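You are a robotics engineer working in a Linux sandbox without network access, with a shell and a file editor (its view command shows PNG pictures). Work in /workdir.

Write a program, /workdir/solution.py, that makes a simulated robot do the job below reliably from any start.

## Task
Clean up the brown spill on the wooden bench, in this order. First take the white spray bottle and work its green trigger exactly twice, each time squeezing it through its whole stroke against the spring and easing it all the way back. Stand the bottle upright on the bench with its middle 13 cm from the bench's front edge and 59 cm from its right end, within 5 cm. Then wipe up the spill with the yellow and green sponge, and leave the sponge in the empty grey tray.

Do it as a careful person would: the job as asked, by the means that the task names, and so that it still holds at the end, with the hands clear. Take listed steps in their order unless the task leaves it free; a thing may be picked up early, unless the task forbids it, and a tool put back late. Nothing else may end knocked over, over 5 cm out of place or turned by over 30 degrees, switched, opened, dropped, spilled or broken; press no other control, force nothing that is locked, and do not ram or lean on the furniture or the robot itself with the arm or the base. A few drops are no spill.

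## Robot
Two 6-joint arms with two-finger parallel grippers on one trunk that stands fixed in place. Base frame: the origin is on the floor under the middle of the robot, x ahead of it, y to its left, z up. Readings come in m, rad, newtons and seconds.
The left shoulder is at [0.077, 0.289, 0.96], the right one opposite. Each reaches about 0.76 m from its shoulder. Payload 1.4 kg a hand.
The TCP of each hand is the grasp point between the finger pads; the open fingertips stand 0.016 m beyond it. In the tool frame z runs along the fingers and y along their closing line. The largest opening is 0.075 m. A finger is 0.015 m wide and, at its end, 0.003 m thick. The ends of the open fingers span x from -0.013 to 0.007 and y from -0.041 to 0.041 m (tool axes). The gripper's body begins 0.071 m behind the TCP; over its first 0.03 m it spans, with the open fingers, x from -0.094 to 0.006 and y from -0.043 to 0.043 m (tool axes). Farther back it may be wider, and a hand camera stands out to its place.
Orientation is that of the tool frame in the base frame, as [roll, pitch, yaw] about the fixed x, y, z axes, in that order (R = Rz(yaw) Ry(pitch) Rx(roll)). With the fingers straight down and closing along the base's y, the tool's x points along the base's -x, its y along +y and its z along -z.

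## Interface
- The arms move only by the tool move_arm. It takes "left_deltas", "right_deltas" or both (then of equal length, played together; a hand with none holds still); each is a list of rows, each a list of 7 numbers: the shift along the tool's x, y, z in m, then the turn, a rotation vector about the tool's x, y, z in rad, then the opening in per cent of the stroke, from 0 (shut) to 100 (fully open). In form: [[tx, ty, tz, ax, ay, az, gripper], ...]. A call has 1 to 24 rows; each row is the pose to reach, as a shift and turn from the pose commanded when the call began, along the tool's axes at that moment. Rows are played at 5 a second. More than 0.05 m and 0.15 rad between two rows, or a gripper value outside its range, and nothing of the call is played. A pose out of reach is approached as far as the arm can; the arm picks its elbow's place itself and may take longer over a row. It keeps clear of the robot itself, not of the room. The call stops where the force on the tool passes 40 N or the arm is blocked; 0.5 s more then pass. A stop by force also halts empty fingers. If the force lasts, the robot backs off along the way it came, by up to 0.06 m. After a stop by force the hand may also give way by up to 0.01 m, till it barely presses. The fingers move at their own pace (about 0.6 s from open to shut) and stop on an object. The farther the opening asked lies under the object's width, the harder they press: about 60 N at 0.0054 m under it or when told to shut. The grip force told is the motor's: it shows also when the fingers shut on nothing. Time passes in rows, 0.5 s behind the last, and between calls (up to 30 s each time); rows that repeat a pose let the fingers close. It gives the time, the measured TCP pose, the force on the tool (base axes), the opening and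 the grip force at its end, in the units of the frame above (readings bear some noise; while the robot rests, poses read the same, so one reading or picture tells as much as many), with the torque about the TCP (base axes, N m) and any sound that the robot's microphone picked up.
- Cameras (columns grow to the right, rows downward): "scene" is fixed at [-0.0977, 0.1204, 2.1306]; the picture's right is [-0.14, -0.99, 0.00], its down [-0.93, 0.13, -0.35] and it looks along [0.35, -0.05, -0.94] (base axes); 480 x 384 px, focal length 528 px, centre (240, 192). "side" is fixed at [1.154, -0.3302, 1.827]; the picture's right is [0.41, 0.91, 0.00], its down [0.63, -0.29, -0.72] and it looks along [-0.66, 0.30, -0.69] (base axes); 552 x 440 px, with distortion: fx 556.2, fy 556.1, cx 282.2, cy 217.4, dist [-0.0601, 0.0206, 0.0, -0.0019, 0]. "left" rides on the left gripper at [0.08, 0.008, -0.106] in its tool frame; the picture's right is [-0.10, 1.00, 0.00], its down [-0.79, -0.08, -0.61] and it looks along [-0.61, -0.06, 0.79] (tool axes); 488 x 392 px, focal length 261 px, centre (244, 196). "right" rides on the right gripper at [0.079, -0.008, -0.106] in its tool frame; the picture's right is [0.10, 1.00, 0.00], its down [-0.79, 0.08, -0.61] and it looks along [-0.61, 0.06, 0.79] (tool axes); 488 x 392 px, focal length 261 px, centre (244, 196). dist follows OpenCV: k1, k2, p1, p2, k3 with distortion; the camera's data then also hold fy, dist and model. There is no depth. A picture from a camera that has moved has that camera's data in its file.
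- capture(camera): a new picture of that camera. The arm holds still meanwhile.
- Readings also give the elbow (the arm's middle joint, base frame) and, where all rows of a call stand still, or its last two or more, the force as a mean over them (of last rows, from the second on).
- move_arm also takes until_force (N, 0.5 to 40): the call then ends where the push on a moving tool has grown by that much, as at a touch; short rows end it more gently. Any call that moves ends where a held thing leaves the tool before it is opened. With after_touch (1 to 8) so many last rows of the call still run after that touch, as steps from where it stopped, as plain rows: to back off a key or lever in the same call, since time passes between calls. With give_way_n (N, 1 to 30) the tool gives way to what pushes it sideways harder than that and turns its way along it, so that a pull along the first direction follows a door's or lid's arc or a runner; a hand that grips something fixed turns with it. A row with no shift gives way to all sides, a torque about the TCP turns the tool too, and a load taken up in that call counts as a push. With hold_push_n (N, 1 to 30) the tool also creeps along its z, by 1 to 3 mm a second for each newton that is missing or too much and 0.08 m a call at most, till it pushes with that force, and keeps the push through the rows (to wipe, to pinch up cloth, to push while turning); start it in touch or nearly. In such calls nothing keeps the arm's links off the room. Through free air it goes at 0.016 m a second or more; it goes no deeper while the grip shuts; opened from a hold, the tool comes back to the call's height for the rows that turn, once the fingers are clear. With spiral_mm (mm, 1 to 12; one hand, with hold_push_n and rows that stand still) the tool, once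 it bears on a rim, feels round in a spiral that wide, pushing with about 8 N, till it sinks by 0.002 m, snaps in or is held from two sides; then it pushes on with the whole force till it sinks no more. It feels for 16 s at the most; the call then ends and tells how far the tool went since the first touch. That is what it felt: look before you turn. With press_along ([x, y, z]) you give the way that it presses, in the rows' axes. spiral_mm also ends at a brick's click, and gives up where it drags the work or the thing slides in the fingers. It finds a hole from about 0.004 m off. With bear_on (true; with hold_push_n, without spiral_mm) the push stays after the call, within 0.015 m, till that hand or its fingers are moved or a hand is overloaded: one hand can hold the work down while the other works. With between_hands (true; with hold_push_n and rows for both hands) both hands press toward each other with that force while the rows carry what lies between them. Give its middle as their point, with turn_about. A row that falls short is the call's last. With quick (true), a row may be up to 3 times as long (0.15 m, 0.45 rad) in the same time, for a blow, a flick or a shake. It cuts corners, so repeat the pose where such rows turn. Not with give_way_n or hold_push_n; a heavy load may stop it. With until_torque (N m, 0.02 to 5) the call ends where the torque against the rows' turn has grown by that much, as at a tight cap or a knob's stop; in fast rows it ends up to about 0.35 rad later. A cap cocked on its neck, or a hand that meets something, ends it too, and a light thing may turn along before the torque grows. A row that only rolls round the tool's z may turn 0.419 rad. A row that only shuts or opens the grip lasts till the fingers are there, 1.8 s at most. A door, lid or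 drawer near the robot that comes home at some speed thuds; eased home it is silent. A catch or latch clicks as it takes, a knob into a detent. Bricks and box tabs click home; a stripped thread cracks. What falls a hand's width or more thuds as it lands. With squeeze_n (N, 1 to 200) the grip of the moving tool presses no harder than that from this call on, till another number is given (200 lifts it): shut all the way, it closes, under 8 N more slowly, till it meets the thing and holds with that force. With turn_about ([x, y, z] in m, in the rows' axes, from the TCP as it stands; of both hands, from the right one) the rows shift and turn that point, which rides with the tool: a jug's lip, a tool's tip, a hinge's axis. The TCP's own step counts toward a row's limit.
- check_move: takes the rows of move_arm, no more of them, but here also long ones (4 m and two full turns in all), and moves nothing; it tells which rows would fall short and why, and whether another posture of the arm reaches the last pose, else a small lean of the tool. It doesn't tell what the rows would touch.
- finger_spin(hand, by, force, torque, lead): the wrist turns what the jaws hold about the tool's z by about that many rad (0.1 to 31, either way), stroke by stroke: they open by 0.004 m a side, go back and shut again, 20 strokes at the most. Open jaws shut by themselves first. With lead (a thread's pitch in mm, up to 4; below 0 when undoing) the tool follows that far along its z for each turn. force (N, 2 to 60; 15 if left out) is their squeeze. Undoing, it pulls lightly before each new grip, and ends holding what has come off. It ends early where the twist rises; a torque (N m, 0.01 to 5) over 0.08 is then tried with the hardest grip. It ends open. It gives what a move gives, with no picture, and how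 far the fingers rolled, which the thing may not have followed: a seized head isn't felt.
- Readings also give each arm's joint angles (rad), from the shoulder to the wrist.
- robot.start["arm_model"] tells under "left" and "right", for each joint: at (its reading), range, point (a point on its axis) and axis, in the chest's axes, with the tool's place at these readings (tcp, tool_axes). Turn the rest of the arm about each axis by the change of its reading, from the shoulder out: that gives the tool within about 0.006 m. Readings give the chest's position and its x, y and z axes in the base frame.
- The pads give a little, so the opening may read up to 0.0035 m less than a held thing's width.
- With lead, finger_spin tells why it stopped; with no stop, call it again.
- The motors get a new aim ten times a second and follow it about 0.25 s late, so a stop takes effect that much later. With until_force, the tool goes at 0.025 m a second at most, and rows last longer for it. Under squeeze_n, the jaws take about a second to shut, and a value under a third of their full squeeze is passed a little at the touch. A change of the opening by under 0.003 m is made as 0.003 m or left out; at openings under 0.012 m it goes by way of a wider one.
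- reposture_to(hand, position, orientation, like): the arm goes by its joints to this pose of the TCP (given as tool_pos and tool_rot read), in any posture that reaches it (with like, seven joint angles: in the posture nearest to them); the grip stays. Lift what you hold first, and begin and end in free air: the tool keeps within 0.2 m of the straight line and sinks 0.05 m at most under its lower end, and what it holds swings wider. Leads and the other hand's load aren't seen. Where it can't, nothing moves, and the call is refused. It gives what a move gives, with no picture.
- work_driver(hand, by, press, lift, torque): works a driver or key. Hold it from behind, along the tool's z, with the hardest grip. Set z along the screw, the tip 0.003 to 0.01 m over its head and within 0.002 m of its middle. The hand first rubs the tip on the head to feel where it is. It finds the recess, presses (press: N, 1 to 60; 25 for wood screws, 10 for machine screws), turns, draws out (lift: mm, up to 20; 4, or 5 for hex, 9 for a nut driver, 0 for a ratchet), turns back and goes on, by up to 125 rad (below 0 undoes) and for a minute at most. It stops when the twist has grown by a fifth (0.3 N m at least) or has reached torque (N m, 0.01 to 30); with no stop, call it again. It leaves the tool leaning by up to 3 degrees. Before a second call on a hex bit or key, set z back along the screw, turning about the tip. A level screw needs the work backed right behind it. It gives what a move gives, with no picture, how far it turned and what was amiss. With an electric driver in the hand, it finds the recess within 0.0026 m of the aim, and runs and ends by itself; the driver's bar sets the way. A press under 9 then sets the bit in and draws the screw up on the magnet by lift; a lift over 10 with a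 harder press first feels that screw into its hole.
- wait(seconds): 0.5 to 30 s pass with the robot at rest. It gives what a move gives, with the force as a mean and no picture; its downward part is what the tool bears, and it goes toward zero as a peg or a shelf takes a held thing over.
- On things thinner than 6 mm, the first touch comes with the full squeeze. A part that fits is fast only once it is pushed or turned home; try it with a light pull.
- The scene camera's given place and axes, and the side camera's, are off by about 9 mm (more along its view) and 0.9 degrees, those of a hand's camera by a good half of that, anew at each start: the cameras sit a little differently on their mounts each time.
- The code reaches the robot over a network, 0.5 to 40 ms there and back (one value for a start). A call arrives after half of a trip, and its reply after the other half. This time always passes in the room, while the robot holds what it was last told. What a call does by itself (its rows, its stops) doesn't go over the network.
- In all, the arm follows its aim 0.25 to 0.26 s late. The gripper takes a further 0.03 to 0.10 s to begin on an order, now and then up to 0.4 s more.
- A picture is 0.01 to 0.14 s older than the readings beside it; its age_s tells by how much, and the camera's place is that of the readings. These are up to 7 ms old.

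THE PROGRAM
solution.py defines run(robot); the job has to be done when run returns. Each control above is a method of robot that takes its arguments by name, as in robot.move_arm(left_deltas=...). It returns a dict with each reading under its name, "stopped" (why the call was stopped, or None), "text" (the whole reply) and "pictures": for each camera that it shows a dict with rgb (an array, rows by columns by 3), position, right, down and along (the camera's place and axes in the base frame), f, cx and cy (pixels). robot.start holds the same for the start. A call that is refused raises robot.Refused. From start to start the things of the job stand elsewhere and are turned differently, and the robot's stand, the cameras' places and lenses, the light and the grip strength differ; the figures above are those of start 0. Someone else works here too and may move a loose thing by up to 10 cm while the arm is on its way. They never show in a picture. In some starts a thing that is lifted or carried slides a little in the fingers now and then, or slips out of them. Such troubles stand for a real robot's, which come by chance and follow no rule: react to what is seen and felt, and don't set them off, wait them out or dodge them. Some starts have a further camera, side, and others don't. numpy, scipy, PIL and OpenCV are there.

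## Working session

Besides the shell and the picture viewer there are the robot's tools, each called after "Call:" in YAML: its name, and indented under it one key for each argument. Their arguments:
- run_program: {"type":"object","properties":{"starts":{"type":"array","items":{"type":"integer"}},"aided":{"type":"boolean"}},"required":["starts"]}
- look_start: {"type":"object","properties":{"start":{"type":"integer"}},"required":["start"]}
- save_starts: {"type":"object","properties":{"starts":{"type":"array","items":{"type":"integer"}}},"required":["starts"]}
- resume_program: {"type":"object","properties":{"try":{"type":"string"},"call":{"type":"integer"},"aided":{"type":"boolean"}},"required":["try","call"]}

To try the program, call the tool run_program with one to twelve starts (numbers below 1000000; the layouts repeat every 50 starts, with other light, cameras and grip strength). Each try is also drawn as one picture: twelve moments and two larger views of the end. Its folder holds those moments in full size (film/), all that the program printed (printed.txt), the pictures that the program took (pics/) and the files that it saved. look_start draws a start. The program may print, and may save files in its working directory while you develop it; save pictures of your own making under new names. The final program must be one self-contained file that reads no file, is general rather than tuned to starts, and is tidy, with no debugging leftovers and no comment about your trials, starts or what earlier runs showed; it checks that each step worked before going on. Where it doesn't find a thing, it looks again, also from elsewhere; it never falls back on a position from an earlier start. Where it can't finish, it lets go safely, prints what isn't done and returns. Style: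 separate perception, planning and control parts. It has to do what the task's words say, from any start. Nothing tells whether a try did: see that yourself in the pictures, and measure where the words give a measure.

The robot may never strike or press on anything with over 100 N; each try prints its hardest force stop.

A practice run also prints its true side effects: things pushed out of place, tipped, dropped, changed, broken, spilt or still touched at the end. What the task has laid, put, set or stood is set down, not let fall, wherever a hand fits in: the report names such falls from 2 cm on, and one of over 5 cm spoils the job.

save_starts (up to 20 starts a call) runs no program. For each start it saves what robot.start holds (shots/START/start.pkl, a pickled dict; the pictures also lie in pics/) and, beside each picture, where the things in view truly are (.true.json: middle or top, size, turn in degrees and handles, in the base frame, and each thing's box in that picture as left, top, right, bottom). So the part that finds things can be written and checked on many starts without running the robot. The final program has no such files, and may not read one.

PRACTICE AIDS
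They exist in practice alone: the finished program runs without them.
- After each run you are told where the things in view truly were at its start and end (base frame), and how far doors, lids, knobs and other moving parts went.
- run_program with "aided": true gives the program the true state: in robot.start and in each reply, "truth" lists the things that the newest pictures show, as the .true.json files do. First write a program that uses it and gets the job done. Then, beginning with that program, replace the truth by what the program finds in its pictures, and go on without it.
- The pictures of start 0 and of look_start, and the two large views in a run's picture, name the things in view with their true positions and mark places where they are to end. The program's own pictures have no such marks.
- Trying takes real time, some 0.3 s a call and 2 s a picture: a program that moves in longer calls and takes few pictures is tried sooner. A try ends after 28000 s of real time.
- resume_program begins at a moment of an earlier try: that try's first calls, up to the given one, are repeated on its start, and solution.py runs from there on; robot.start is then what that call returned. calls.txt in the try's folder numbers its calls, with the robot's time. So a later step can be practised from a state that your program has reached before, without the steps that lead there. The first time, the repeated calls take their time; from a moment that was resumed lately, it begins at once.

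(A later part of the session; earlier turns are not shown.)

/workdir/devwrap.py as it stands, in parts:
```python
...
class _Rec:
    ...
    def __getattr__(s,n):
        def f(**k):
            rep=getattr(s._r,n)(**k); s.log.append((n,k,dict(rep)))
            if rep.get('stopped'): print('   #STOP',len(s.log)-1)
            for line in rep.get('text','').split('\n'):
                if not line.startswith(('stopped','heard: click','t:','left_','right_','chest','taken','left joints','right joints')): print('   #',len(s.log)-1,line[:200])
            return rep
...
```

Call:
run_program:
  starts: [1,8,25,0,5,3]
  aided: true

```text
start 1: the program ran to its end; ended at 224 s after 126 calls; force stops 0; side effects: none; picture: runs/014_start1/film.png
truly, at the start (base frame, m): spray bottle trigger middle [0.59, -0.19, 0.945], turned to -0.0 degrees (shut 0.0, open 20.0); spray bottle middle [0.563, -0.214, 0.855], turned -139.0 degrees; bench front strip top [0.5, 0.0, 0.72], turned -90.0 degrees; sponge middle [0.521, 0.062, 0.736]; fittings tray middle [0.528, 0.36, 0.742], turned 64.0 degrees
truly, at the end (base frame, m): spray bottle trigger middle [0.516, -0.32, 0.945], turned to -0.0 degrees (shut 0.0, open 20.0); spray bottle middle [0.481, -0.308, 0.855], turned 161.0 degrees; bench front strip top [0.5, 0.0, 0.72], turned -90.0 degrees; sponge middle [0.529, 0.358, 0.74]; fittings tray middle [0.528, 0.36, 0.742], turned 64.0 degrees
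truly, parts that move: spray bottle trigger turns from 0 (shut) to 20 (open) degrees: -0 at the start, -0 to 20 on the way, -0 at the end; screwdriver reverse button slides from 0 (shut) to 3 (open) mm: -0 at the start, -0 to -0 on the way, -0 at the end; screwdriver forward button slides from 0 (shut) to 3 (open) mm: -0 at the start, -0 to -0 on the way, -0 at the end; screwdriver bit holder turns from 0 (shut) to 360 (open) degrees: 0 at the start, 0 to 0 on the way, 0 at the end
The job is done.

start 8: the program ran to its end; ended at 297 s after 174 calls; force stops 0; side effects: none; picture: runs/014_start8/film.png
truly, at the start (base frame, m): spray bottle trigger middle [0.502, -0.129, 0.945], turned to -0.0 degrees (shut 0.0, open 20.0); spray bottle middle [0.493, -0.165, 0.855], turned -106.0 degrees; bench front strip top [0.45, 0.05, 0.72], turned -90.0 degrees; sponge middle [0.515, 0.137, 0.736]; fittings tray middle [0.43, 0.35, 0.742], turned 33.0 degrees
truly, at the end (base frame, m): spray bottle trigger middle [0.479, -0.274, 0.945], turned to -0.0 degrees (shut 0.0, open 20.0); spray bottle middle [0.444, -0.262, 0.855], turned 161.0 degrees; bench front strip top [0.45, 0.05, 0.72], turned -90.0 degrees; sponge middle [0.426, 0.344, 0.74]; fittings tray middle [0.43, 0.35, 0.742], turned 33.0 degrees
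truly, parts that move: spray bottle trigger turns from 0 (shut) to 20 (open) degrees: -0 at the start, -0 to 20 on the way, -0 at the end; screwdriver reverse button slides from 0 (shut) to 3 (open) mm: -0 at the start, -0 to -0 on the way, -0 at the end; screwdriver forward button slides from 0 (shut) to 3 (open) mm: -0 at the start, -0 to -0 on the way, -0 at the end; screwdriver bit holder turns from 0 (shut) to 360 (open) degrees: 0 at the start, 0 to 0 on the way, 0 at the end
Setback: the bottle is not held properly.
The job is done.

start 25: the program ran to its end; ended at 325 s after 205 calls; force stops 0; side effects: sponge was laid on the spill, not wiped over it; picture: runs/014_start25/film.png
truly, at the start (base frame, m): spray bottle trigger middle [0.571, -0.155, 0.945], turned to -0.0 degrees (shut 0.0, open 20.0); spray bottle middle [0.58, -0.191, 0.855], turned -75.0 degrees; bench front strip top [0.55, 0.0, 0.72], turned -90.0 degrees; sponge middle [0.551, 0.094, 0.736]; fittings tray middle [0.574, 0.363, 0.742], turned -88.0 degrees
truly, at the end (base frame, m): spray bottle trigger middle [0.558, -0.176, 0.945], turned to -0.0 degrees (shut 0.0, open 20.0); spray bottle middle [0.586, -0.199, 0.855], turned -40.0 degrees; bench front strip top [0.55, 0.0, 0.72], turned -90.0 degrees; sponge middle [0.551, 0.094, 0.736]; fittings tray middle [0.574, 0.363, 0.742], turned -88.0 degrees; left door panel middle [0.846, -0.275, 0.78], turned 1.0 degrees
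truly, parts that move: spray bottle trigger turns from 0 (shut) to 20 (open) degrees: -0 at the start, -0 to -0 on the way, -0 at the end
   # 110 stops so far: 4
   # 111 stops so far: 4
   # 112 stops so far: 4
   # 113 stops so far: 4
   # 114 stops so far: 4
   # 116 stops so far: 4
   # 117 stops so far: 4
   # 119 stops so far: 4
   # 120 stops so far: 4
   # 121 stops so far: 4
   # 122 stops so far: 4
   # 123 stops so far: 4
   # 124 stops so far: 4
   #STOP 125
   # 125 stops so far: 5
Setback: stopped in row 5 (right hand): the arm was blocked.
   # 126 stops so far: 5
   # 127 stops so far: 5
   # 128 stops so far: 5
   # 129 stops so far: 5
   # 130 stops so far: 5
   # 131 stops so far: 5
   # 133 stops so far: 5
   # 135 stops so far: 5
   # 136 stops so far: 5
   # 137 stops so far: 5
   # 139 stops so far: 5
   # 140 stops so far: 5
   # 142 stops so far: 5
   # 143 stops so far: 5
   # 144 stops so far: 5
   # 145 stops so far: 5
   # 146 stops so far: 5
   # 147 stops so far: 5
   #STOP 148
   # 148 stops so far: 6
Setback: stopped in row 5 (right hand): the arm was blocked.
   # 149 stops so far: 6
   # 150 stops so far: 6
   # 151 stops so far: 6
   # 152 stops so far: 6
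   # 153 stops so far: 6
   # 154 stops so far: 6
   # 156 stops so far: 6
   # 158 stops so far: 6
   # 159 stops so far: 6
   # 160 stops so far: 6
   # 161 stops so far: 6
   # 162 stops so far: 6
   # 164 stops so far: 6
   # 165 stops so far: 6
   # 166 stops so far: 6
   # 168 stops so far: 6
   # 169 stops so far: 6
   # 170 stops so far: 6
   # 171 stops so far: 6
   # 172 stops so far: 6
   #STOP 173
   # 173 stops so far: 7
Setback: stopped in row 5 (right hand): the arm was blocked.
   # 174 stops so far: 7
   # 175 stops so far: 7
   # 176 stops so far: 7
   # 177 stops so far: 7
   # 178 stops so far: 7
   # 179 stops so far: 7
   # 181 stops so far: 7
   # 183 stops so far: 7
   # 184 stops so far: 7
   # 185 stops so far: 7
   # 186 stops so far: 7
   # 187 stops so far: 7
   # 189 stops so far: 7
   # 190 stops so far: 7
   # 191 stops so far: 7
   # 192 stops so far: 7
   # 194 stops so far: 7
   # 195 stops so far: 7
   # 196 stops so far: 7
   # 197 stops so far: 7
   # 198 stops so far: 7
   # 199 stops so far: 7
   #STOP 200
   # 200 stops so far: 8
Setback: stopped in row 5 (right hand): the arm was blocked.
Giving up: there were too many setbacks. Not done: spraying twice, standing the bottle at its place, wiping up the spill, leaving the sponge in the tray.
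   # 201 stops so far: 8
   # 202 stops so far: 8
   # 203 stops so far: 8
   # 204 stops so far: 8
   # 205 stops so far: 8

start 0: the program ran to its end; ended at 108 s after 69 calls; force stops 0; side effects: sponge was laid on the spill, not wiped over it; picture: runs/014_start0/film.png
truly, at the start (base frame, m): spray bottle trigger middle [0.394, -0.169, 0.945], turned to -0.0 degrees (shut 0.0, open 20.0); spray bottle middle [0.403, -0.133, 0.855], turned 75.0 degrees; bench front strip top [0.45, 0.05, 0.72], turned -90.0 degrees; sponge middle [0.386, 0.132, 0.736]; fittings tray middle [0.397, 0.394, 0.742], turned -121.0 degrees
truly, at the end (base frame, m): spray bottle trigger middle [0.448, -0.194, 0.945], turned to -0.0 degrees (shut 0.0, open 20.0); spray bottle middle [0.423, -0.168, 0.855], turned 135.0 degrees; bench front strip top [0.45, 0.05, 0.72], turned -90.0 degrees; sponge middle [0.386, 0.132, 0.736]; fittings tray middle [0.397, 0.394, 0.742], turned -121.0 degrees
truly, parts that move: spray bottle trigger turns from 0 (shut) to 20 (open) degrees: -0 at the start, -0 to -0 on the way, -0 at the end
Setback: the right hand cannot reach [ 0.39 -0.12  1.05].
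Setback: the right hand cannot reach [ 0.39 -0.12  1.05].
Setback: the right hand cannot reach [ 0.39 -0.12  1.05].
Setback: the right hand cannot reach [ 0.39 -0.12  1.05].
Setback: the right hand cannot reach [ 0.39 -0.12  1.05].
Setback: the right hand cannot reach [ 0.39 -0.12  1.05].
Setback: the right hand cannot reach [ 0.39 -0.12  1.05].
Setback: the right hand cannot reach [ 0.39 -0.12  1.05].
Giving up: there were too many setbacks. Not done: spraying twice, standing the bottle at its place, wiping up the spill, leaving the sponge in the tray.

start 5: the program ran to its end; ended at 393 s after 230 calls; force stops 0; side effects: none; picture: runs/014_start5/film.png
truly, at the start (base frame, m): spray bottle trigger middle [0.58, -0.123, 0.945], turned to -0.0 degrees (shut 0.0, open 20.0); spray bottle middle [0.616, -0.12, 0.855], turned 5.0 degrees; bench front strip top [0.55, 0.1, 0.72], turned -90.0 degrees; sponge middle [0.517, 0.186, 0.736]; fittings tray middle [0.498, 0.448, 0.742], turned 153.0 degrees
truly, at the end (base frame, m): spray bottle trigger middle [0.569, -0.203, 0.945], turned to -0.0 degrees (shut 0.0, open 20.0); spray bottle middle [0.533, -0.209, 0.855], turned -170.0 degrees; bench front strip top [0.55, 0.1, 0.72], turned -90.0 degrees; sponge middle [0.494, 0.452, 0.74]; fittings tray middle [0.498, 0.448, 0.742], turned 153.0 degrees
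truly, parts that move: spray bottle trigger turns from 0 (shut) to 20 (open) degrees: -0 at the start, -0 to 20 on the way, -0 at the end; screwdriver reverse button slides from 0 (shut) to 3 (open) mm: -0 at the start, -0 to -0 on the way, -0 at the end; screwdriver forward button slides from 0 (shut) to 3 (open) mm: -0 at the start, -0 to -0 on the way, -0 at the end; screwdriver bit holder turns from 0 (shut) to 360 (open) degrees: 0 at the start, 0 to 0 on the way, 0 at the end
   # 114 stops so far: 2
   # 115 stops so far: 2
   # 116 stops so far: 2
   # 117 stops so far: 2
   # 118 stops so far: 2
Setback: the right hand cannot reach [ 0.48 -0.06  1.05].
   # 120 stops so far: 2
   # 122 stops so far: 2
   # 124 stops so far: 2
   # 125 stops so far: 2
   # 126 stops so far: 2
   # 127 stops so far: 2
   # 129 stops so far: 2
   # 130 stops so far: 2
   # 131 stops so far: 2
   # 133 stops so far: 2
   # 134 stops so far: 2
   # 135 stops so far: 2
   # 136 stops so far: 2
   # 137 stops so far: 2
   # 138 stops so far: 2
   # 139 stops so far: 2
   # 140 stops so far: 2
   # 141 stops so far: 2
   # 142 stops so far: 2
   # 143 stops so far: 2
   # 144 stops so far: 2
   # 146 stops so far: 2
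   # 147 stops so far: 2
   # 148 stops so far: 2
   # 149 stops so far: 2
   # 151 stops so far: 2
   # 152 stops so far: 2
   # 153 stops so far: 2
   # 154 stops so far: 2
   # 156 stops so far: 2
   # 157 stops so far: 2
   # 158 stops so far: 2
   # 159 stops so far: 2
   # 160 stops so far: 2
   # 161 stops so far: 2
   # 162 stops so far: 2
   # 163 stops so far: 2
   # 164 stops so far: 2
   # 165 stops so far: 2
   # 166 stops so far: 2
   # 167 stops so far: 2
   # 168 stops so far: 2
   # 169 stops so far: 2
   # 170 stops so far: 2
   # 171 stops so far: 2
   # 172 stops so far: 2
   # 173 stops so far: 2
   # 174 stops so far: 2
   # 175 stops so far: 2
   # 176 stops so far: 2
   # 177 stops so far: 2
   # 179 stops so far: 2
   # 180 stops so far: 2
   # 182 stops so far: 2
   # 184 stops so far: 2
   # 186 stops so far: 2
   # 188 stops so far: 2
   # 189 stops so far: 2
   # 191 stops so far: 2
   # 192 stops so far: 2
   # 194 stops so far: 2
   # 195 stops so far: 2
   # 196 stops so far: 2
   # 197 stops so far: 2
   # 198 stops so far: 2
   # 199 stops so far: 2
   # 200 stops so far: 2
   # 201 stops so far: 2
   # 202 stops so far: 2
   # 203 stops so far: 2
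   # 204 stops so far: 2
   # 205 stops so far: 2
   # 206 stops so far: 2
   # 207 stops so far: 2
   # 208 stops so far: 2
   # 209 stops so far: 2
   # 210 stops so far: 2
   # 211 stops so far: 2
   # 212 stops so far: 2
   # 214 stops so far: 2
   # 215 stops so far: 2
   # 216 stops so far: 2
   # 217 stops so far: 2
   # 219 stops so far: 2
   # 220 stops so far: 2
   # 221 stops so far: 2
   # 222 stops so far: 2
   # 223 stops so far: 2
   # 224 stops so far: 2
   # 225 stops so far: 2
   # 227 stops so far: 2
   # 230 stops so far: 2
The job is done.

start 3: the program ran to its end; ended at 34 s after 16 calls; force stops 0; side effects: sponge was laid on the spill, not wiped over it; picture: runs/014_start3/film.png
truly, at the start (base frame, m): spray bottle trigger middle [0.437, -0.211, 0.945], turned to -0.0 degrees (shut 0.0, open 20.0); spray bottle middle [0.419, -0.178, 0.855], turned 118.0 degrees; bench front strip top [0.5, 0.0, 0.72], turned -90.0 degrees; sponge middle [0.449, 0.125, 0.736]; fittings tray middle [0.457, 0.337, 0.742], turned -60.0 degrees
truly, at the end (base frame, m): spray bottle trigger middle [0.437, -0.211, 0.945], turned to -0.0 degrees (shut 0.0, open 20.0); spray bottle middle [0.419, -0.178, 0.855], turned 118.0 degrees; bench front strip top [0.5, 0.0, 0.72], turned -90.0 degrees; sponge middle [0.449, 0.125, 0.736]; fittings tray middle [0.457, 0.337, 0.742], turned -60.0 degrees
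truly, parts that move: spray bottle trigger turns from 0 (shut) to 20 (open) degrees: -0 at the start, -0 to -0 on the way, -0 at the end
Giving up: the bottle is out of reach. Not done: spraying twice, standing the bottle at its place, wiping up the spill, leaving the sponge in the tray.
```

```bash
cd /workdir && sed -i "s/('stopped','heard: click','t:',/('stops so','stopped','heard: click','t:',/" devwrap.py && cat > lg.py <<'E'
import pickle,sys,numpy as np
np.set_printoptions(suppress=True,precision=3,linewidth=220)
from scipy.spatial.transform import Rotation as Ro
log=pickle.load(open(sys.argv[1]+'/log.pkl','rb')); lo,hi=int(sys.argv[2]),int(sys.argv[3]); hands=sys.argv[4] if len(sys.argv)>4 else 'lr'
for i,(n,k,r) in enumerate(log):
    if not lo<=i<=hi: continue
    s=f'{i} {n[:4]} '+' '.join(f'{a[0]}{len(b)}' if a.endswith('deltas') else f'{a[:3]}={b}' for a,b in k.items())
    if 'left_tool_pos' in r:
        for h in ('left','right'):
            if h[0] in hands:
                z=Ro.from_euler('xyz',r[h+'_tool_rot']).as_matrix()[:,2]
                s+=f" |{np.array(r[h+'_tool_pos'])} h{np.degrees(np.arctan2(z[1],z[0])):.0f} d{-np.degrees(np.arcsin(z[2])):.0f} w={r[h+'_gripper_width']} ff={r[h+'_finger_force']:.0f} F={np.round(r.get(h+'_mean force',r[h+'_force'])).astype(int)}"
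                if 'j' in hands: s+=f" q={np.round(r[h+'_joint angles'],2)}"
        for t in r.get('truth') or []:
            if t['name']=='spray bottle' and 's' not in hands: s+=f" B{t['centre']} y{t['yaw']:.0f} t{t['tilt']} f{t['foot_top_z'][0]}"
            if t['name']=='spray bottle trigger' and abs(t['now'])>0.4: s+=f" trig{t['now']}"
            if t['name']=='sponge' and 's' in hands: s+=f" S{t['centre']}"
    if r.get('heard'): s+=f" heard {r['heard']}"
    if r.get('stopped'): s+=' STOP '+r['stopped'][:60]
    print(s)
E
grep -v "stops so" runs/014_start25/printed.txt | head; python lg.py runs/014_start25 16 56 rj
```

```text
   #STOP 31
Setback: stopped in row 5 (right hand): the arm was blocked.
   #STOP 52
Setback: stopped in row 5 (right hand): the arm was blocked.
   #STOP 75
Setback: stopped in row 5 (right hand): the arm was blocked.
   #STOP 100
Setback: stopped in row 5 (right hand): the arm was blocked.
   #STOP 125
Setback: stopped in row 5 (right hand): the arm was blocked.
16 move r9 |[ 0.535 -0.202  1.068] h19 d41 w=0.075 ff=0 F=[-1  0  0] q=[ 0.18  0.25  0.    1.4   0.65  1.46 -0.13] B[0.58, -0.191, 0.855] y-75 t0 f0.72
17 capt cam=right
18 move r9 |[ 0.51  -0.21   1.061] h18 d7 w=0.075 ff=0 F=[2 1 1] q=[ 0.14 -0.11  0.    2.28 -0.48  1.4  -0.04] B[0.58, -0.191, 0.855] y-75 t0 f0.72
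19 move r9 |[ 0.509 -0.211  0.95 ] h18 d6 w=0.0529 ff=0 F=[-1  1  3] q=[ 0.14  0.2   0.    2.53 -1.06  1.4  -0.04] B[0.58, -0.191, 0.855] y-75 t0 f0.72
20 move r2 |[ 0.51  -0.211  0.945] h18 d6 w=0.0529 ff=0 F=[-1  0  2] q=[ 0.14  0.22  0.    2.53 -1.08  1.4  -0.04] B[0.58, -0.191, 0.855] y-75 t0 f0.72
21 capt cam=right
22 move r5 |[ 0.535 -0.202  0.948] h14 d6 w=0.0529 ff=0 F=[-3 -1  1] q=[ 0.18  0.29  0.    2.43 -1.04  1.51 -0.02] B[0.58, -0.191, 0.855] y-75 t0 f0.72
23 move r2 |[ 0.538 -0.2    0.948] h14 d6 w=0.0529 ff=0 F=[-4 -2  1] q=[ 0.19  0.3   0.    2.42 -1.04  1.51 -0.02] B[0.58, -0.191, 0.855] y-75 t0 f0.72
24 capt cam=right
25 move r5 |[ 0.569 -0.19   0.944] h14 d6 w=0.0529 ff=0 F=[-4 -1  1] q=[ 0.2   0.4   0.    2.28 -1.    1.54 -0.01] B[0.585, -0.19, 0.855] y-74 t2 f0.72
26 move r2 |[ 0.57  -0.19   0.937] h13 d7 w=0.0529 ff=0 F=[-4 -2  1] q=[ 0.21  0.42  0.    2.27 -1.    1.55 -0.01] B[0.582, -0.191, 0.855] y-73 t1 f0.72
27 move r2 |[ 0.571 -0.19   0.937] h13 d7 w=0.0529 ff=0 F=[-2  0  4] q=[ 0.21  0.42  0.    2.27 -1.    1.55 -0.01] B[0.583, -0.19, 0.855] y-73 t1 f0.72
28 move r2 |[ 0.571 -0.189  0.938] h13 d6 w=0.0529 ff=0 F=[-2 -1  0] q=[ 0.21  0.42  0.    2.27 -1.    1.55 -0.  ] B[0.583, -0.19, 0.855] y-73 t1 f0.72
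29 move r3 |[ 0.571 -0.189  0.938] h13 d6 w=0.042 ff=0 F=[-3 -1 -1] q=[ 0.21  0.42  0.    2.27 -1.    1.55 -0.  ] B[0.583, -0.19, 0.855] y-72 t1 f0.72
30 move r13 |[ 0.571 -0.188  0.938] h13 d6 w=0.0319 ff=53 F=[-2 -1  0] q=[ 0.21  0.42  0.    2.26 -1.    1.55 -0.  ] B[0.582, -0.191, 0.855] y-72 t1 f0.72
31 move r5 |[ 0.571 -0.189  0.938] h13 d7 w=0.0319 ff=53 F=[0 0 0] q=[ 0.21  0.42  0.    2.26 -1.    1.55 -0.  ] B[0.582, -0.19, 0.855] y-72 t1 f0.72 STOP stopped in row 5 (right hand): the arm was blocked; the comm
32 move r2 |[ 0.571 -0.188  0.938] h13 d7 w=0.0319 ff=53 F=[0 0 0] q=[ 0.21  0.42  0.    2.26 -1.    1.55 -0.  ] B[0.582, -0.19, 0.855] y-72 t1 f0.72
33 move r2 |[ 0.571 -0.188  0.938] h13 d7 w=0.0319 ff=53 F=[0 1 1] q=[ 0.21  0.42  0.    2.26 -1.    1.55 -0.  ] B[0.582, -0.19, 0.855] y-72 t1 f0.72
34 move r13 |[ 0.571 -0.19   0.938] h13 d6 w=0.0527 ff=0 F=[1 0 0] q=[ 0.21  0.42  0.    2.27 -1.    1.56 -0.  ] B[0.582, -0.19, 0.855] y-71 t1 f0.72
35 move r7 |[ 0.5   -0.205  0.946] h13 d7 w=0.0529 ff=0 F=[ 5  2 -3] q=[ 0.21  0.18  0.    2.57 -1.06  1.55 -0.  ] B[0.58, -0.191, 0.855] y-71 t0 f0.72
36 move r6 |[ 0.497 -0.205  1.06 ] h13 d7 w=0.0729 ff=0 F=[ 1  0 -4] q=[ 0.2  -0.16  0.    2.34 -0.49  1.54 -0.  ] B[0.58, -0.191, 0.855] y-71 t0 f0.72
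37 move r14 |[ 0.4   -0.225  1.121] h18 d50 w=0.0729 ff=0 F=[-4 -1 -4] q=[ 0.2  -0.08  0.    1.44  1.08  1.49 -0.13] B[0.58, -0.191, 0.855] y-71 t0 f0.72
38 capt cam=right
39 move r9 |[ 0.535 -0.207  1.077] h19 d40 w=0.0729 ff=0 F=[-4  0 -1] q=[ 0.16  0.24  0.    1.38  0.66  1.45 -0.14] B[0.58, -0.191, 0.855] y-71 t0 f0.72
40 capt cam=right
41 move r9 |[ 0.508 -0.215  1.072] h21 d5 w=0.0729 ff=0 F=[6 2 2] q=[ 0.1  -0.13  0.    2.28 -0.48  1.3  -0.06] B[0.58, -0.191, 0.855] y-71 t0 f0.72
42 move r9 |[ 0.511 -0.216  0.958] h21 d5 w=0.0529 ff=0 F=[-2  1  3] q=[ 0.09  0.19  0.    2.52 -1.06  1.3  -0.06] B[0.58, -0.191, 0.855] y-71 t0 f0.72
43 move r2 |[ 0.508 -0.216  0.946] h21 d5 w=0.0529 ff=0 F=[0 0 2] q=[ 0.09  0.22  0.    2.54 -1.1   1.3  -0.06] B[0.58, -0.191, 0.855] y-71 t0 f0.72
44 capt cam=right
45 move r5 |[ 0.539 -0.206  0.957] h17 d4 w=0.0529 ff=0 F=[-3 -2 -3] q=[ 0.14  0.28  0.    2.41 -1.04  1.42 -0.04] B[0.58, -0.191, 0.855] y-71 t0 f0.72
46 move r2 |[ 0.538 -0.202  0.947] h17 d5 w=0.0529 ff=0 F=[-3 -1  1] q=[ 0.16  0.3   0.    2.42 -1.05  1.44 -0.04] B[0.58, -0.191, 0.855] y-71 t0 f0.72
47 capt cam=right
48 move r5 |[ 0.57  -0.192  0.95 ] h17 d5 w=0.0529 ff=0 F=[-8 -2  2] q=[ 0.17  0.39  0.    2.27 -1.01  1.44 -0.03] B[0.588, -0.189, 0.856] y-71 t3 f0.719
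49 move r2 |[ 0.571 -0.19   0.941] h17 d6 w=0.0529 ff=0 F=[-8 -3  3] q=[ 0.18  0.42  0.    2.27 -1.02  1.45 -0.03] B[0.584, -0.19, 0.855] y-69 t2 f0.72
50 move r3 |[ 0.571 -0.19   0.938] h17 d6 w=0.042 ff=1 F=[-4 -2  2] q=[ 0.18  0.42  0.    2.27 -1.02  1.46 -0.03] B[0.583, -0.191, 0.855] y-69 t1 f0.72
51 move r13 |[ 0.571 -0.189  0.938] h17 d6 w=0.0319 ff=52 F=[-4 -1  1] q=[ 0.18  0.42  0.    2.26 -1.01  1.46 -0.03] B[0.583, -0.191, 0.855] y-68 t1 f0.72
52 move r5 |[ 0.572 -0.19   0.939] h17 d6 w=0.0319 ff=53 F=[-1  0 -1] q=[ 0.18  0.42  0.    2.26 -1.01  1.46 -0.03] B[0.583, -0.191, 0.855] y-68 t1 f0.72 STOP stopped in row 5 (right hand): the arm was blocked; the comm
53 move r2 |[ 0.571 -0.19   0.938] h17 d6 w=0.0319 ff=53 F=[-1  0 -1] q=[ 0.18  0.42  0.    2.26 -1.01  1.46 -0.03] B[0.583, -0.191, 0.855] y-68 t1 f0.72
54 move r2 |[ 0.572 -0.19   0.939] h17 d6 w=0.0319 ff=53 F=[0 0 0] q=[ 0.18  0.42  0.    2.26 -1.01  1.46 -0.03] B[0.583, -0.191, 0.855] y-68 t1 f0.72
55 move r13 |[ 0.572 -0.191  0.938] h16 d6 w=0.0527 ff=0 F=[ 0 -1  0] q=[ 0.18  0.42  0.    2.26 -1.01  1.48 -0.03] B[0.582, -0.191, 0.855] y-67 t1 f0.72
56 move r7 |[ 0.502 -0.21   0.945] h16 d6 w=0.0527 ff=0 F=[3 1 0] q=[ 0.16  0.19  0.    2.57 -1.07  1.44 -0.03] B[0.581, -0.192, 0.855] y-67 t0 f0.72
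```

View /workdir/runs/014_start25/film.png

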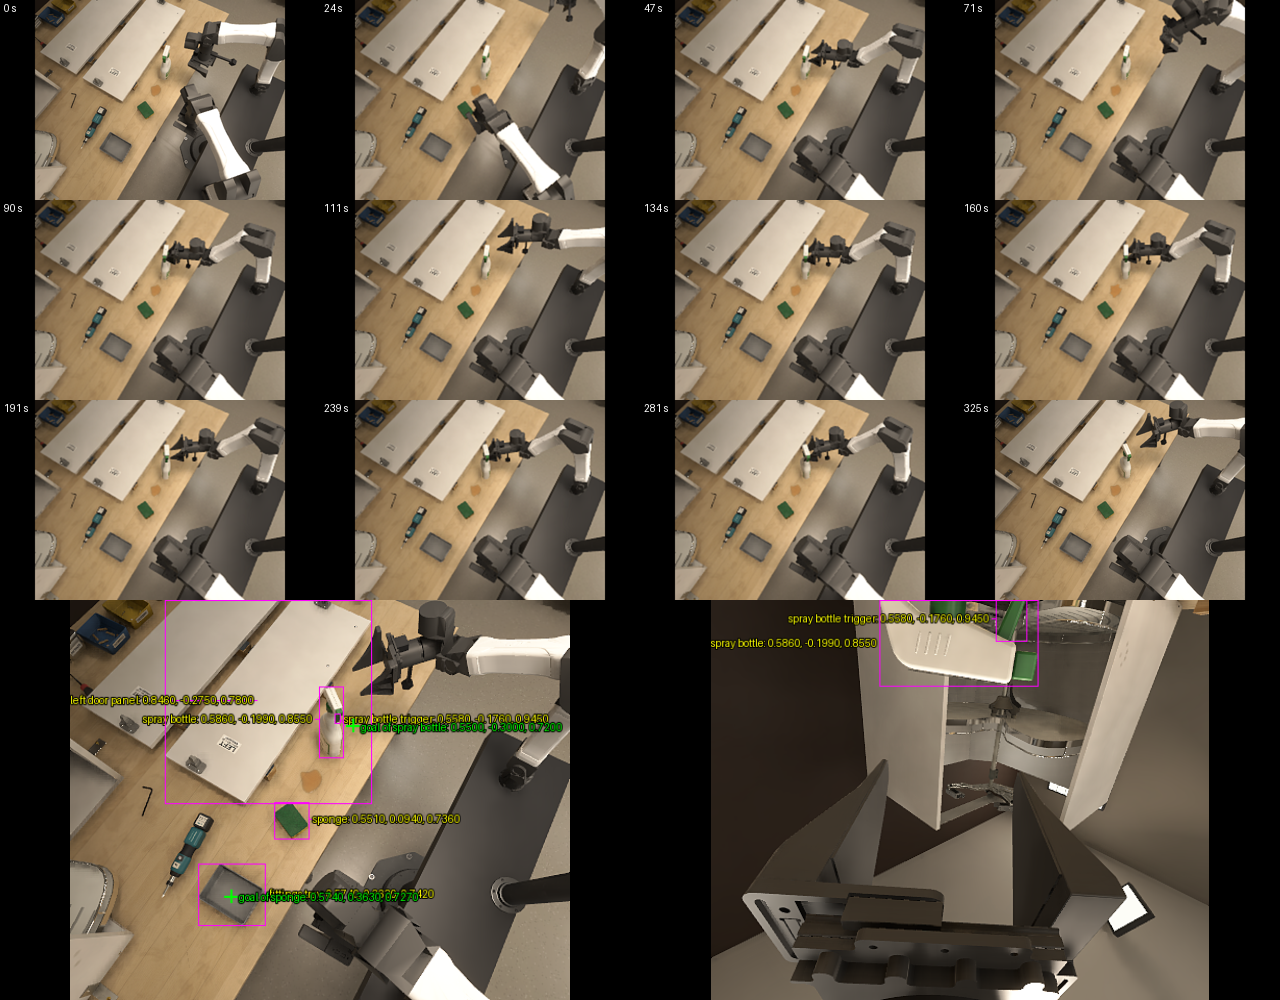

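```bash
cd /workdir && grep -v "stops so" runs/014_start5/printed.txt; python lg.py runs/014_start5 15 135 r | grep -v capt | cut -c1-170 | awk '{ if ($3!="r2" || /STOP/) print }'
```

```text
   #STOP 33
Setback: stopped in row 4 (right hand): the arm was blocked.
   #STOP 57
Setback: stopped in row 2 (right hand): the arm was blocked.
Setback: the right hand cannot reach [ 0.48 -0.06  1.05].
The job is done.
15 move r15 |[ 0.584 -0.161  1.05 ] h49 d34 w=0.075 ff=0 F=[-10   0  -5] B[0.616, -0.12, 0.855] y5 t0 f0.72
17 move r12 |[ 0.546 -0.122  1.053] h5 d24 w=0.075 ff=0 F=[5 2 1] B[0.616, -0.12, 0.855] y5 t0 f0.72
18 move r4 |[ 0.544 -0.121  1.016] h5 d23 w=0.075 ff=0 F=[ 0 -1  2] B[0.616, -0.12, 0.855] y5 t0 f0.72
23 move r4 |[ 0.574 -0.119  0.996] h5 d23 w=0.075 ff=0 F=[-5 -1 -1] B[0.616, -0.12, 0.855] y5 t0 f0.72
28 move r4 |[ 0.607 -0.119  0.985] h5 d23 w=0.075 ff=0 F=[-7 -2 -2] B[0.616, -0.12, 0.855] y5 t0 f0.72
30 move r3 |[ 0.611 -0.119  0.983] h5 d23 w=0.036 ff=0 F=[-5 -2  0] B[0.616, -0.12, 0.855] y5 t0 f0.72
31 move r11 |[ 0.611 -0.12   0.983] h5 d23 w=0.0238 ff=58 F=[-4 -1  0] B[0.617, -0.12, 0.855] y5 t0 f0.72
32 move r5 |[ 0.612 -0.12   0.986] h5 d23 w=0.0238 ff=57 F=[-5 -2 -8] B[0.617, -0.12, 0.855] y5 t0 f0.72
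33 move r4 |[ 0.608 -0.121  0.985] h5 d26 w=0.0238 ff=58 F=[0 1 3] B[0.607, -0.123, 0.857] y5 t3 f0.719 STOP stopped in row 4 (right hand): the arm was blocked; the comm
36 move r17 |[ 0.611 -0.12   0.989] h5 d24 w=0.0748 ff=0 F=[1 0 1] B[0.599, -0.126, 0.855] y5 t0 f0.72
37 move r7 |[ 0.547 -0.128  1.017] h5 d24 w=0.0748 ff=0 F=[5 2 1] B[0.599, -0.126, 0.855] y5 t0 f0.72
38 move r3 |[ 0.545 -0.128  1.055] h5 d25 w=0.0748 ff=0 F=[ 0 -2 -2] B[0.599, -0.126, 0.855] y5 t0 f0.72
39 move r12 |[ 0.408 -0.123  1.121] h19 d52 w=0.0748 ff=0 F=[-5 -5 -7] B[0.599, -0.126, 0.855] y5 t0 f0.72
41 move r14 |[ 0.573 -0.158  1.074] h48 d43 w=0.0748 ff=0 F=[-12  -1  -7] B[0.599, -0.126, 0.855] y5 t0 f0.72
43 move r12 |[ 0.524 -0.13   1.062] h7 d23 w=0.0748 ff=0 F=[-1 -1 -1] B[0.599, -0.126, 0.855] y5 t0 f0.72
44 move r5 |[ 0.524 -0.129  1.018] h7 d22 w=0.0748 ff=0 F=[1 0 3] B[0.599, -0.126, 0.855] y5 t0 f0.72
47 move r4 |[ 0.556 -0.124  1.008] h6 d22 w=0.0748 ff=0 F=[-5 -1 -1] B[0.599, -0.126, 0.855] y5 t0 f0.72
51 move r4 |[ 0.588 -0.123  0.996] h6 d22 w=0.0748 ff=0 F=[-5 -1 -1] B[0.599, -0.126, 0.855] y5 t0 f0.72
53 move r3 |[ 0.591 -0.125  0.982] h5 d23 w=0.0358 ff=0 F=[-5 -2 -1] B[0.599, -0.126, 0.855] y5 t0 f0.72
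54 move r11 |[ 0.591 -0.126  0.982] h5 d23 w=0.0238 ff=57 F=[-3 -1  1] B[0.599, -0.126, 0.855] y5 t0 f0.72
55 move r5 |[ 0.592 -0.126  0.986] h5 d23 w=0.0238 ff=57 F=[ -7  -3 -10] B[0.598, -0.126, 0.855] y5 t0 f0.72
56 move r5 |[ 0.591 -0.127  0.997] h5 d25 w=0.0238 ff=58 F=[ -4  -2 -12] B[0.592, -0.128, 0.864] y5 t3 f0.727
57 move r2 |[ 0.586 -0.127  0.986] h5 d28 w=0.0236 ff=57 F=[-2  0 -1] B[0.582, -0.13, 0.858] y6 t5 f0.718 STOP stopped in row 2 (right hand): the arm was blocked; the com
60 move r17 |[ 0.595 -0.125  0.996] h5 d24 w=0.0748 ff=0 F=[0 0 0] B[0.572, -0.132, 0.855] y7 t0 f0.72
61 move r7 |[ 0.532 -0.133  1.027] h6 d24 w=0.0748 ff=0 F=[4 0 0] B[0.572, -0.132, 0.855] y7 t0 f0.72
62 move r3 |[ 0.526 -0.134  1.063] h6 d25 w=0.0748 ff=0 F=[ 0  0 -3] B[0.572, -0.132, 0.855] y7 t0 f0.72
63 move r12 |[ 0.409 -0.123  1.121] h20 d52 w=0.0748 ff=0 F=[-4 -3 -6] B[0.572, -0.132, 0.855] y7 t0 f0.72
65 move r13 |[ 0.547 -0.167  1.07 ] h48 d42 w=0.0748 ff=0 F=[-3  1 -1] B[0.572, -0.132, 0.855] y7 t0 f0.72
67 move r11 |[ 0.515 -0.134  1.062] h8 d38 w=0.0748 ff=0 F=[4 0 2] B[0.572, -0.132, 0.855] y7 t0 f0.72
68 move r4 |[ 0.513 -0.134  1.026] h8 d38 w=0.0748 ff=0 F=[ 1 -1  1] B[0.572, -0.132, 0.855] y7 t0 f0.72
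72 move r4 |[ 0.541 -0.13   1.012] h8 d37 w=0.0748 ff=0 F=[2 1 2] B[0.572, -0.132, 0.855] y7 t0 f0.72
77 move r5 |[ 0.565 -0.131  0.988] h7 d38 w=0.0748 ff=0 F=[-5 -1 -1] B[0.572, -0.132, 0.855] y7 t0 f0.72
81 move r3 |[ 0.571 -0.131  0.98 ] h7 d38 w=0.0358 ff=0 F=[-1  0  1] B[0.572, -0.132, 0.855] y7 t0 f0.72
82 move r11 |[ 0.571 -0.132  0.978] h7 d38 w=0.0238 ff=58 F=[0 1 1] B[0.572, -0.132, 0.855] y7 t0 f0.72
83 move r5 |[ 0.572 -0.132  0.981] h7 d38 w=0.0238 ff=58 F=[-4 -2 -8] B[0.572, -0.132, 0.855] y7 t0 f0.72
84 move r5 |[ 0.567 -0.134  1.001] h7 d40 w=0.0238 ff=58 F=[ -2  -1 -12] B[0.564, -0.135, 0.875] y7 t2 f0.738
85 move r24 |[ 0.519 -0.105  1.006] h68 d39 w=0.0238 ff=58 F=[-12  -1 -11] B[0.517, -0.105, 0.883] y69 t1 f0.747
87 move r4 |[ 0.521 -0.105  0.986] h69 d39 w=0.0238 ff=58 F=[ 2  0 -6] B[0.518, -0.106, 0.863] y70 t1 f0.727
88 move r6 |[ 0.517 -0.105  0.977] h70 d40 w=0.0238 ff=58 F=[-5 -1 -2] B[0.513, -0.107, 0.856] y70 t2 f0.719
89 move r17 |[ 0.519 -0.103  0.98 ] h70 d39 w=0.075 ff=0 F=[-2  0 -1] B[0.51, -0.109, 0.855] y70 t0 f0.72
90 move r7 |[ 0.502 -0.156  1.02 ] h70 d39 w=0.075 ff=0 F=[-1  1 -3] B[0.51, -0.109, 0.855] y70 t0 f0.72
91 move r3 |[ 0.5   -0.157  1.066] h69 d38 w=0.075 ff=0 F=[-7  1 -4] B[0.51, -0.109, 0.855] y70 t0 f0.72
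92 move r13 |[ 0.468 -0.117  1.061] h20 d43 w=0.075 ff=0 F=[4 1 1] B[0.51, -0.109, 0.855] y70 t0 f0.72
94 move r13 |[ 0.448 -0.076  1.068] h-19 d9 w=0.075 ff=0 F=[1 0 3] B[0.51, -0.109, 0.855] y70 t0 f0.72
95 move r9 |[ 0.45  -0.072  0.94 ] h-20 d9 w=0.0544 ff=0 F=[-1  1  2] B[0.51, -0.109, 0.855] y70 t0 f0.72
98 move r4 |[ 0.472 -0.091  0.932] h-17 d9 w=0.0544 ff=0 F=[-1 -1  0] B[0.51, -0.109, 0.855] y70 t0 f0.72
102 move r5 |[ 0.503 -0.103  0.927] h-17 d8 w=0.0544 ff=0 F=[-4 -3  1] B[0.512, -0.11, 0.855] y70 t1 f0.72
106 move r3 |[ 0.506 -0.103  0.917] h-17 d9 w=0.0424 ff=0 F=[ 1  2 -1] B[0.51, -0.109, 0.855] y69 t0 f0.72
107 move r13 |[ 0.507 -0.104  0.916] h-17 d9 w=0.0318 ff=56 F=[-1  0  0] B[0.51, -0.109, 0.855] y69 t0 f0.72
108 move r5 |[ 0.508 -0.106  0.919] h-17 d9 w=0.0318 ff=56 F=[ 1  1 -8] B[0.51, -0.11, 0.855] y69 t0 f0.72
109 move r4 |[ 0.504 -0.109  0.935] h-17 d10 w=0.0318 ff=57 F=[  1  -1 -12] B[0.505, -0.114, 0.87] y69 t2 f0.733
110 move r24 |[ 0.519 -0.095  0.946] h58 d8 w=0.0318 ff=56 F=[-5 -1 -7] B[0.521, -0.096, 0.882] y144 t1 f0.746
113 move r3 |[ 0.523 -0.096  0.927] h60 d9 w=0.0318 ff=56 F=[-2  0 -6] B[0.524, -0.099, 0.863] y146 t1 f0.726
114 move r6 |[ 0.521 -0.097  0.917] h60 d10 w=0.0318 ff=56 F=[-2  0  2] B[0.523, -0.1, 0.856] y146 t2 f0.719
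115 move r13 |[ 0.52  -0.094  0.92 ] h61 d9 w=0.0528 ff=0 F=[-1  0  1] B[0.523, -0.099, 0.856] y145 t3 f0.719
116 move r7 |[ 0.488 -0.157  0.932] h60 d9 w=0.0528 ff=0 F=[ 4  1 -2] B[0.518, -0.101, 0.855] y145 t0 f0.72
117 move r6 |[ 0.485 -0.16   1.054] h61 d9 w=0.0734 ff=0 F=[ 0  1 -3] B[0.518, -0.101, 0.855] y145 t0 f0.72
118 move r13 |[ 0.467 -0.118  1.066] h20 d42 w=0.0734 ff=0 F=[-7 -4 -5] B[0.518, -0.101, 0.855] y145 t0 f0.72
120 move r6 |[ 0.413 -0.12   1.114] h21 d53 w=0.0734 ff=0 F=[-1 -2 -2] B[0.518, -0.101, 0.855] y145 t0 f0.72
122 move r6 |[ 0.475 -0.113  1.065] h20 d43 w=0.0734 ff=0 F=[0 0 2] B[0.518, -0.101, 0.855] y145 t0 f0.72
124 move r14 |[ 0.479 -0.06   1.06 ] h-34 d40 w=0.0734 ff=0 F=[-1 -1 -2] B[0.518, -0.101, 0.855] y145 t0 f0.72
125 move r4 |[ 0.48  -0.059  1.017] h-34 d40 w=0.0734 ff=0 F=[3 3 1] B[0.518, -0.101, 0.855] y145 t0 f0.72
129 move r5 |[ 0.499 -0.081  0.992] h-33 d40 w=0.0734 ff=0 F=[0 2 0] B[0.518, -0.101, 0.855] y145 t0 f0.72
133 move r5 |[ 0.522 -0.099  0.983] h-33 d39 w=0.0734 ff=0 F=[-5 -4 -1] B[0.518, -0.101, 0.855] y145 t0 f0.72
135 move r3 |[ 0.521 -0.1    0.975] h-33 d40 w=0.0364 ff=0 F=[1 1 1] B[0.518, -0.101, 0.855] y145 t0 f0.72
```

```bash
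cd /workdir && python lg.py runs/014_start0 15 70 r | grep -v capt | cut -c1-170 | awk '{ if ($3!="r2" || /STOP/) print }'; python lg.py runs/014_start8 15 70 r | grep -v capt | cut -c1-170 | awk '{ if ($3!="r2" || /STOP/) print }'
```

```text
15 move r6 |[ 0.359 -0.143  1.055] h20 d44 w=0.0751 ff=0 F=[ 1 -1  0] B[0.403, -0.133, 0.855] y75 t0 f0.72
17 move r12 |[ 0.34  -0.109  1.053] h-14 d10 w=0.0751 ff=0 F=[ 0 -1  1] B[0.403, -0.133, 0.855] y75 t0 f0.72
18 move r9 |[ 0.339 -0.107  0.924] h-14 d9 w=0.0529 ff=0 F=[-1 -1  2] B[0.403, -0.133, 0.855] y75 t0 f0.72
21 move r4 |[ 0.369 -0.122  0.921] h-11 d9 w=0.0529 ff=0 F=[-1  2  1] B[0.403, -0.133, 0.855] y75 t0 f0.72
26 move r5 |[ 0.399 -0.128  0.911] h-10 d10 w=0.0529 ff=0 F=[-3 -3  0] B[0.403, -0.133, 0.855] y75 t0 f0.72
28 move r3 |[ 0.401 -0.127  0.912] h-10 d9 w=0.0421 ff=0 F=[-1  0  0] B[0.403, -0.133, 0.855] y75 t0 f0.72
29 move r13 |[ 0.401 -0.129  0.912] h-10 d10 w=0.0321 ff=58 F=[-2 -1  0] B[0.403, -0.133, 0.855] y75 t0 f0.72
30 move r5 |[ 0.402 -0.129  0.913] h-10 d9 w=0.0321 ff=58 F=[-3 -2 -6] B[0.404, -0.132, 0.855] y75 t0 f0.72
31 move r3 |[ 0.401 -0.128  0.926] h-10 d10 w=0.0321 ff=58 F=[ 1  0 -8] B[0.402, -0.134, 0.867] y76 t1 f0.731
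33 move r22 |[ 0.416 -0.167  0.931] h49 d10 w=0.0321 ff=58 F=[ -3   1 -10] B[0.418, -0.167, 0.871] y135 t2 f0.735
35 move r5 |[ 0.419 -0.167  0.914] h50 d9 w=0.0321 ff=58 F=[ 0  0 -3] B[0.423, -0.166, 0.855] y135 t1 f0.72
36 move r6 |[ 0.418 -0.167  0.912] h49 d9 w=0.0321 ff=58 F=[-1  0  6] B[0.423, -0.166, 0.855] y135 t1 f0.72
37 move r13 |[ 0.418 -0.167  0.912] h50 d9 w=0.0529 ff=0 F=[0 0 0] B[0.423, -0.168, 0.855] y135 t0 f0.72
38 move r7 |[ 0.371 -0.224  0.921] h49 d9 w=0.0532 ff=0 F=[ 2  1 -2] B[0.423, -0.168, 0.855] y135 t0 f0.72
39 move r6 |[ 0.371 -0.224  1.047] h50 d9 w=0.0734 ff=0 F=[ 0  1 -3] B[0.423, -0.168, 0.855] y135 t0 f0.72
40 move r11 |[ 0.365 -0.189  1.052] h20 d44 w=0.0734 ff=0 F=[-2 -2 -2] B[0.423, -0.168, 0.855] y135 t0 f0.72
42 move r6 |[ 0.319 -0.19   1.109] h20 d54 w=0.0734 ff=0 F=[-3 -2 -6] B[0.423, -0.168, 0.855] y135 t0 f0.72
44 move r6 |[ 0.379 -0.185  1.058] h19 d44 w=0.0734 ff=0 F=[1 1 3] B[0.423, -0.168, 0.855] y135 t0 f0.72
46 move r6 |[ 0.32  -0.191  1.102] h20 d54 w=0.0734 ff=0 F=[-2 -2 -4] B[0.423, -0.168, 0.855] y135 t0 f0.72
48 move r6 |[ 0.382 -0.184  1.052] h20 d44 w=0.0734 ff=0 F=[0 0 3] B[0.423, -0.168, 0.855] y135 t0 f0.72
50 move r6 |[ 0.32  -0.192  1.101] h21 d54 w=0.0734 ff=0 F=[-1 -1 -3] B[0.423, -0.168, 0.855] y135 t0 f0.72
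52 move r6 |[ 0.381 -0.184  1.055] h20 d44 w=0.0734 ff=0 F=[-1  1  2] B[0.423, -0.168, 0.855] y135 t0 f0.72
54 move r6 |[ 0.32  -0.192  1.101] h21 d55 w=0.0734 ff=0 F=[-2 -2 -5] B[0.423, -0.168, 0.855] y135 t0 f0.72
56 move r6 |[ 0.379 -0.186  1.052] h20 d44 w=0.0734 ff=0 F=[-3  0  0] B[0.423, -0.168, 0.855] y135 t0 f0.72
58 move r6 |[ 0.323 -0.193  1.105] h21 d54 w=0.0734 ff=0 F=[-2 -2 -5] B[0.423, -0.168, 0.855] y135 t0 f0.72
60 move r6 |[ 0.382 -0.184  1.055] h20 d44 w=0.0734 ff=0 F=[0 2 2] B[0.423, -0.168, 0.855] y135 t0 f0.72
62 move r6 |[ 0.321 -0.195  1.102] h21 d55 w=0.0734 ff=0 F=[-3 -1 -6] B[0.423, -0.168, 0.855] y135 t0 f0.72
64 move r6 |[ 0.381 -0.188  1.054] h20 d45 w=0.0734 ff=0 F=[0 1 2] B[0.423, -0.168, 0.855] y135 t0 f0.72
66 move r6 |[ 0.32  -0.193  1.099] h20 d55 w=0.0734 ff=0 F=[ 1 -2 -4] B[0.423, -0.168, 0.855] y135 t0 f0.72
68 move r6 |[ 0.382 -0.184  1.05 ] h20 d44 w=0.0734 ff=0 F=[2 0 3] B[0.423, -0.168, 0.855] y135 t0 f0.72
15 move r8 |[ 0.431 -0.162  1.065] h21 d41 w=0.075 ff=0 F=[-1  1  1] B[0.493, -0.165, 0.855] y-106 t0 f0.72
17 move r14 |[ 0.467 -0.215  1.062] h72 d39 w=0.075 ff=0 F=[-9  4 -5] B[0.493, -0.165, 0.855] y-106 t0 f0.72
18 move r3 |[ 0.47  -0.216  1.033] h73 d39 w=0.075 ff=0 F=[3 0 1] B[0.493, -0.165, 0.855] y-106 t0 f0.72
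23 move r5 |[ 0.439 -0.22   1.021] h70 d38 w=0.075 ff=0 F=[4 0 1] B[0.493, -0.165, 0.855] y-106 t0 f0.72
26 move r5 |[ 0.441 -0.198  1.004] h72 d38 w=0.075 ff=0 F=[ 0 -1  2] B[0.493, -0.165, 0.855] y-106 t0 f0.72
32 move r5 |[ 0.474 -0.18   0.996] h69 d35 w=0.075 ff=0 F=[ 1 -3  5] B[0.507, -0.155, 0.858] y-105 t7 f0.717
33 move r4 |[ 0.446 -0.181  0.944] h77 d41 w=0.075 ff=0 F=[-3 -2  0] B[0.497, -0.152, 0.858] y-105 t6 f0.718
34 move r4 |[ 0.451 -0.179  0.951] h76 d40 w=0.075 ff=0 F=[ 0 -2 -4] B[0.498, -0.151, 0.858] y-105 t6 f0.718
35 move r3 |[ 0.46  -0.177  0.969] h72 d38 w=0.075 ff=0 F=[ 3 -1 -1] B[0.501, -0.148, 0.859] y-105 t8 f0.717
36 move r3 |[ 0.461 -0.177  0.97 ] h72 d38 w=0.036 ff=0 F=[ 0 -1 -3] B[0.491, -0.145, 0.859] y-105 t8 f0.717
37 move r11 |[ 0.464 -0.174  0.975] h73 d37 w=0.0 ff=42 F=[ 0  0 -2] B[0.492, -0.165, 0.855] y-99 t0 f0.72
38 move r17 |[ 0.465 -0.172  0.978] h72 d36 w=0.075 ff=0 F=[ 2 -1 -1] B[0.508, -0.169, 0.856] y-93 t7 f0.719
39 move r7 |[ 0.449 -0.229  1.021] h72 d37 w=0.075 ff=0 F=[ 1  0 -1] B[0.492, -0.168, 0.855] y-92 t0 f0.72
40 move r3 |[ 0.448 -0.23   1.06 ] h71 d37 w=0.075 ff=0 F=[-5  3 -3] B[0.491, -0.168, 0.855] y-92 t0 f0.72
41 move r18 |[ 0.305 -0.179  1.11 ] h22 d51 w=0.075 ff=0 F=[ 0 -2 -4] B[0.491, -0.168, 0.855] y-92 t0 f0.72
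43 move r8 |[ 0.426 -0.167  1.068] h21 d41 w=0.075 ff=0 F=[-2  0  0] B[0.491, -0.168, 0.855] y-92 t0 f0.72
45 move r9 |[ 0.405 -0.169  1.06 ] h3 d7 w=0.075 ff=0 F=[3 2 3] B[0.491, -0.168, 0.855] y-92 t0 f0.72
46 move r9 |[ 0.404 -0.168  0.945] h3 d7 w=0.053 ff=0 F=[ 0 -2  3] B[0.491, -0.168, 0.855] y-92 t0 f0.72
49 move r6 |[ 0.434 -0.158  0.934] h-3 d7 w=0.053 ff=0 F=[-2 -2  2] B[0.491, -0.168, 0.855] y-92 t0 f0.72
52 move r5 |[ 0.467 -0.156  0.925] h-2 d7 w=0.053 ff=0 F=[-4 -1  2] B[0.491, -0.167, 0.855] y-93 t0 f0.72
54 move r3 |[ 0.469 -0.159  0.926] h-2 d7 w=0.0418 ff=0 F=[-3 -1  2] B[0.491, -0.167, 0.855] y-93 t0 f0.72
55 move r13 |[ 0.47  -0.163  0.925] h-3 d7 w=0.0301 ff=52 F=[-2 -1  1] B[0.492, -0.167, 0.855] y-93 t0 f0.72
56 move r5 |[ 0.471 -0.163  0.929] h-3 d7 w=0.0301 ff=52 F=[ 1  1 -8] B[0.492, -0.166, 0.855] y-93 t0 f0.72
57 move r3 |[ 0.468 -0.162  0.936] h-3 d9 w=0.0301 ff=51 F=[  0   0 -14] B[0.486, -0.166, 0.861] y-92 t2 f0.724
59 move r11 |[ 0.406 -0.156  0.934] h-18 d10 w=0.0301 ff=51 F=[ 0 -2 -7] B[0.427, -0.166, 0.866] y-107 t1 f0.73
61 move r5 |[ 0.409 -0.155  0.923] h-19 d8 w=0.0301 ff=52 F=[ 0  0 -4] B[0.433, -0.164, 0.856] y-108 t1 f0.72
62 move r6 |[ 0.409 -0.153  0.92 ] h-19 d8 w=0.0301 ff=51 F=[ 0 -2  3] B[0.433, -0.164, 0.855] y-108 t1 f0.72
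63 move r13 |[ 0.41  -0.153  0.918] h-19 d8 w=0.0527 ff=0 F=[ 0 -1  2] B[0.435, -0.162, 0.855] y-108 t0 f0.72
64 move r7 |[ 0.341 -0.129  0.92 ] h-19 d9 w=0.0527 ff=0 F=[ 2  4 -3] B[0.435, -0.162, 0.855] y-108 t0 f0.72
65 move r6 |[ 0.34  -0.133  1.048] h-19 d9 w=0.0735 ff=0 F=[ 2 -3 -4] B[0.435, -0.162, 0.855] y-108 t0 f0.72
66 move r13 |[ 0.354 -0.172  1.057] h22 d41 w=0.0735 ff=0 F=[-3  0 -4] B[0.435, -0.162, 0.855] y-108 t0 f0.72
68 move r13 |[ 0.408 -0.211  1.06 ] h70 d37 w=0.0735 ff=0 F=[1 0 1] B[0.435, -0.162, 0.855] y-108 t0 f0.72
69 move r3 |[ 0.41  -0.211  1.038] h70 d37 w=0.0735 ff=0 F=[2 0 4] B[0.435, -0.162, 0.855] y-108 t0 f0.72
```

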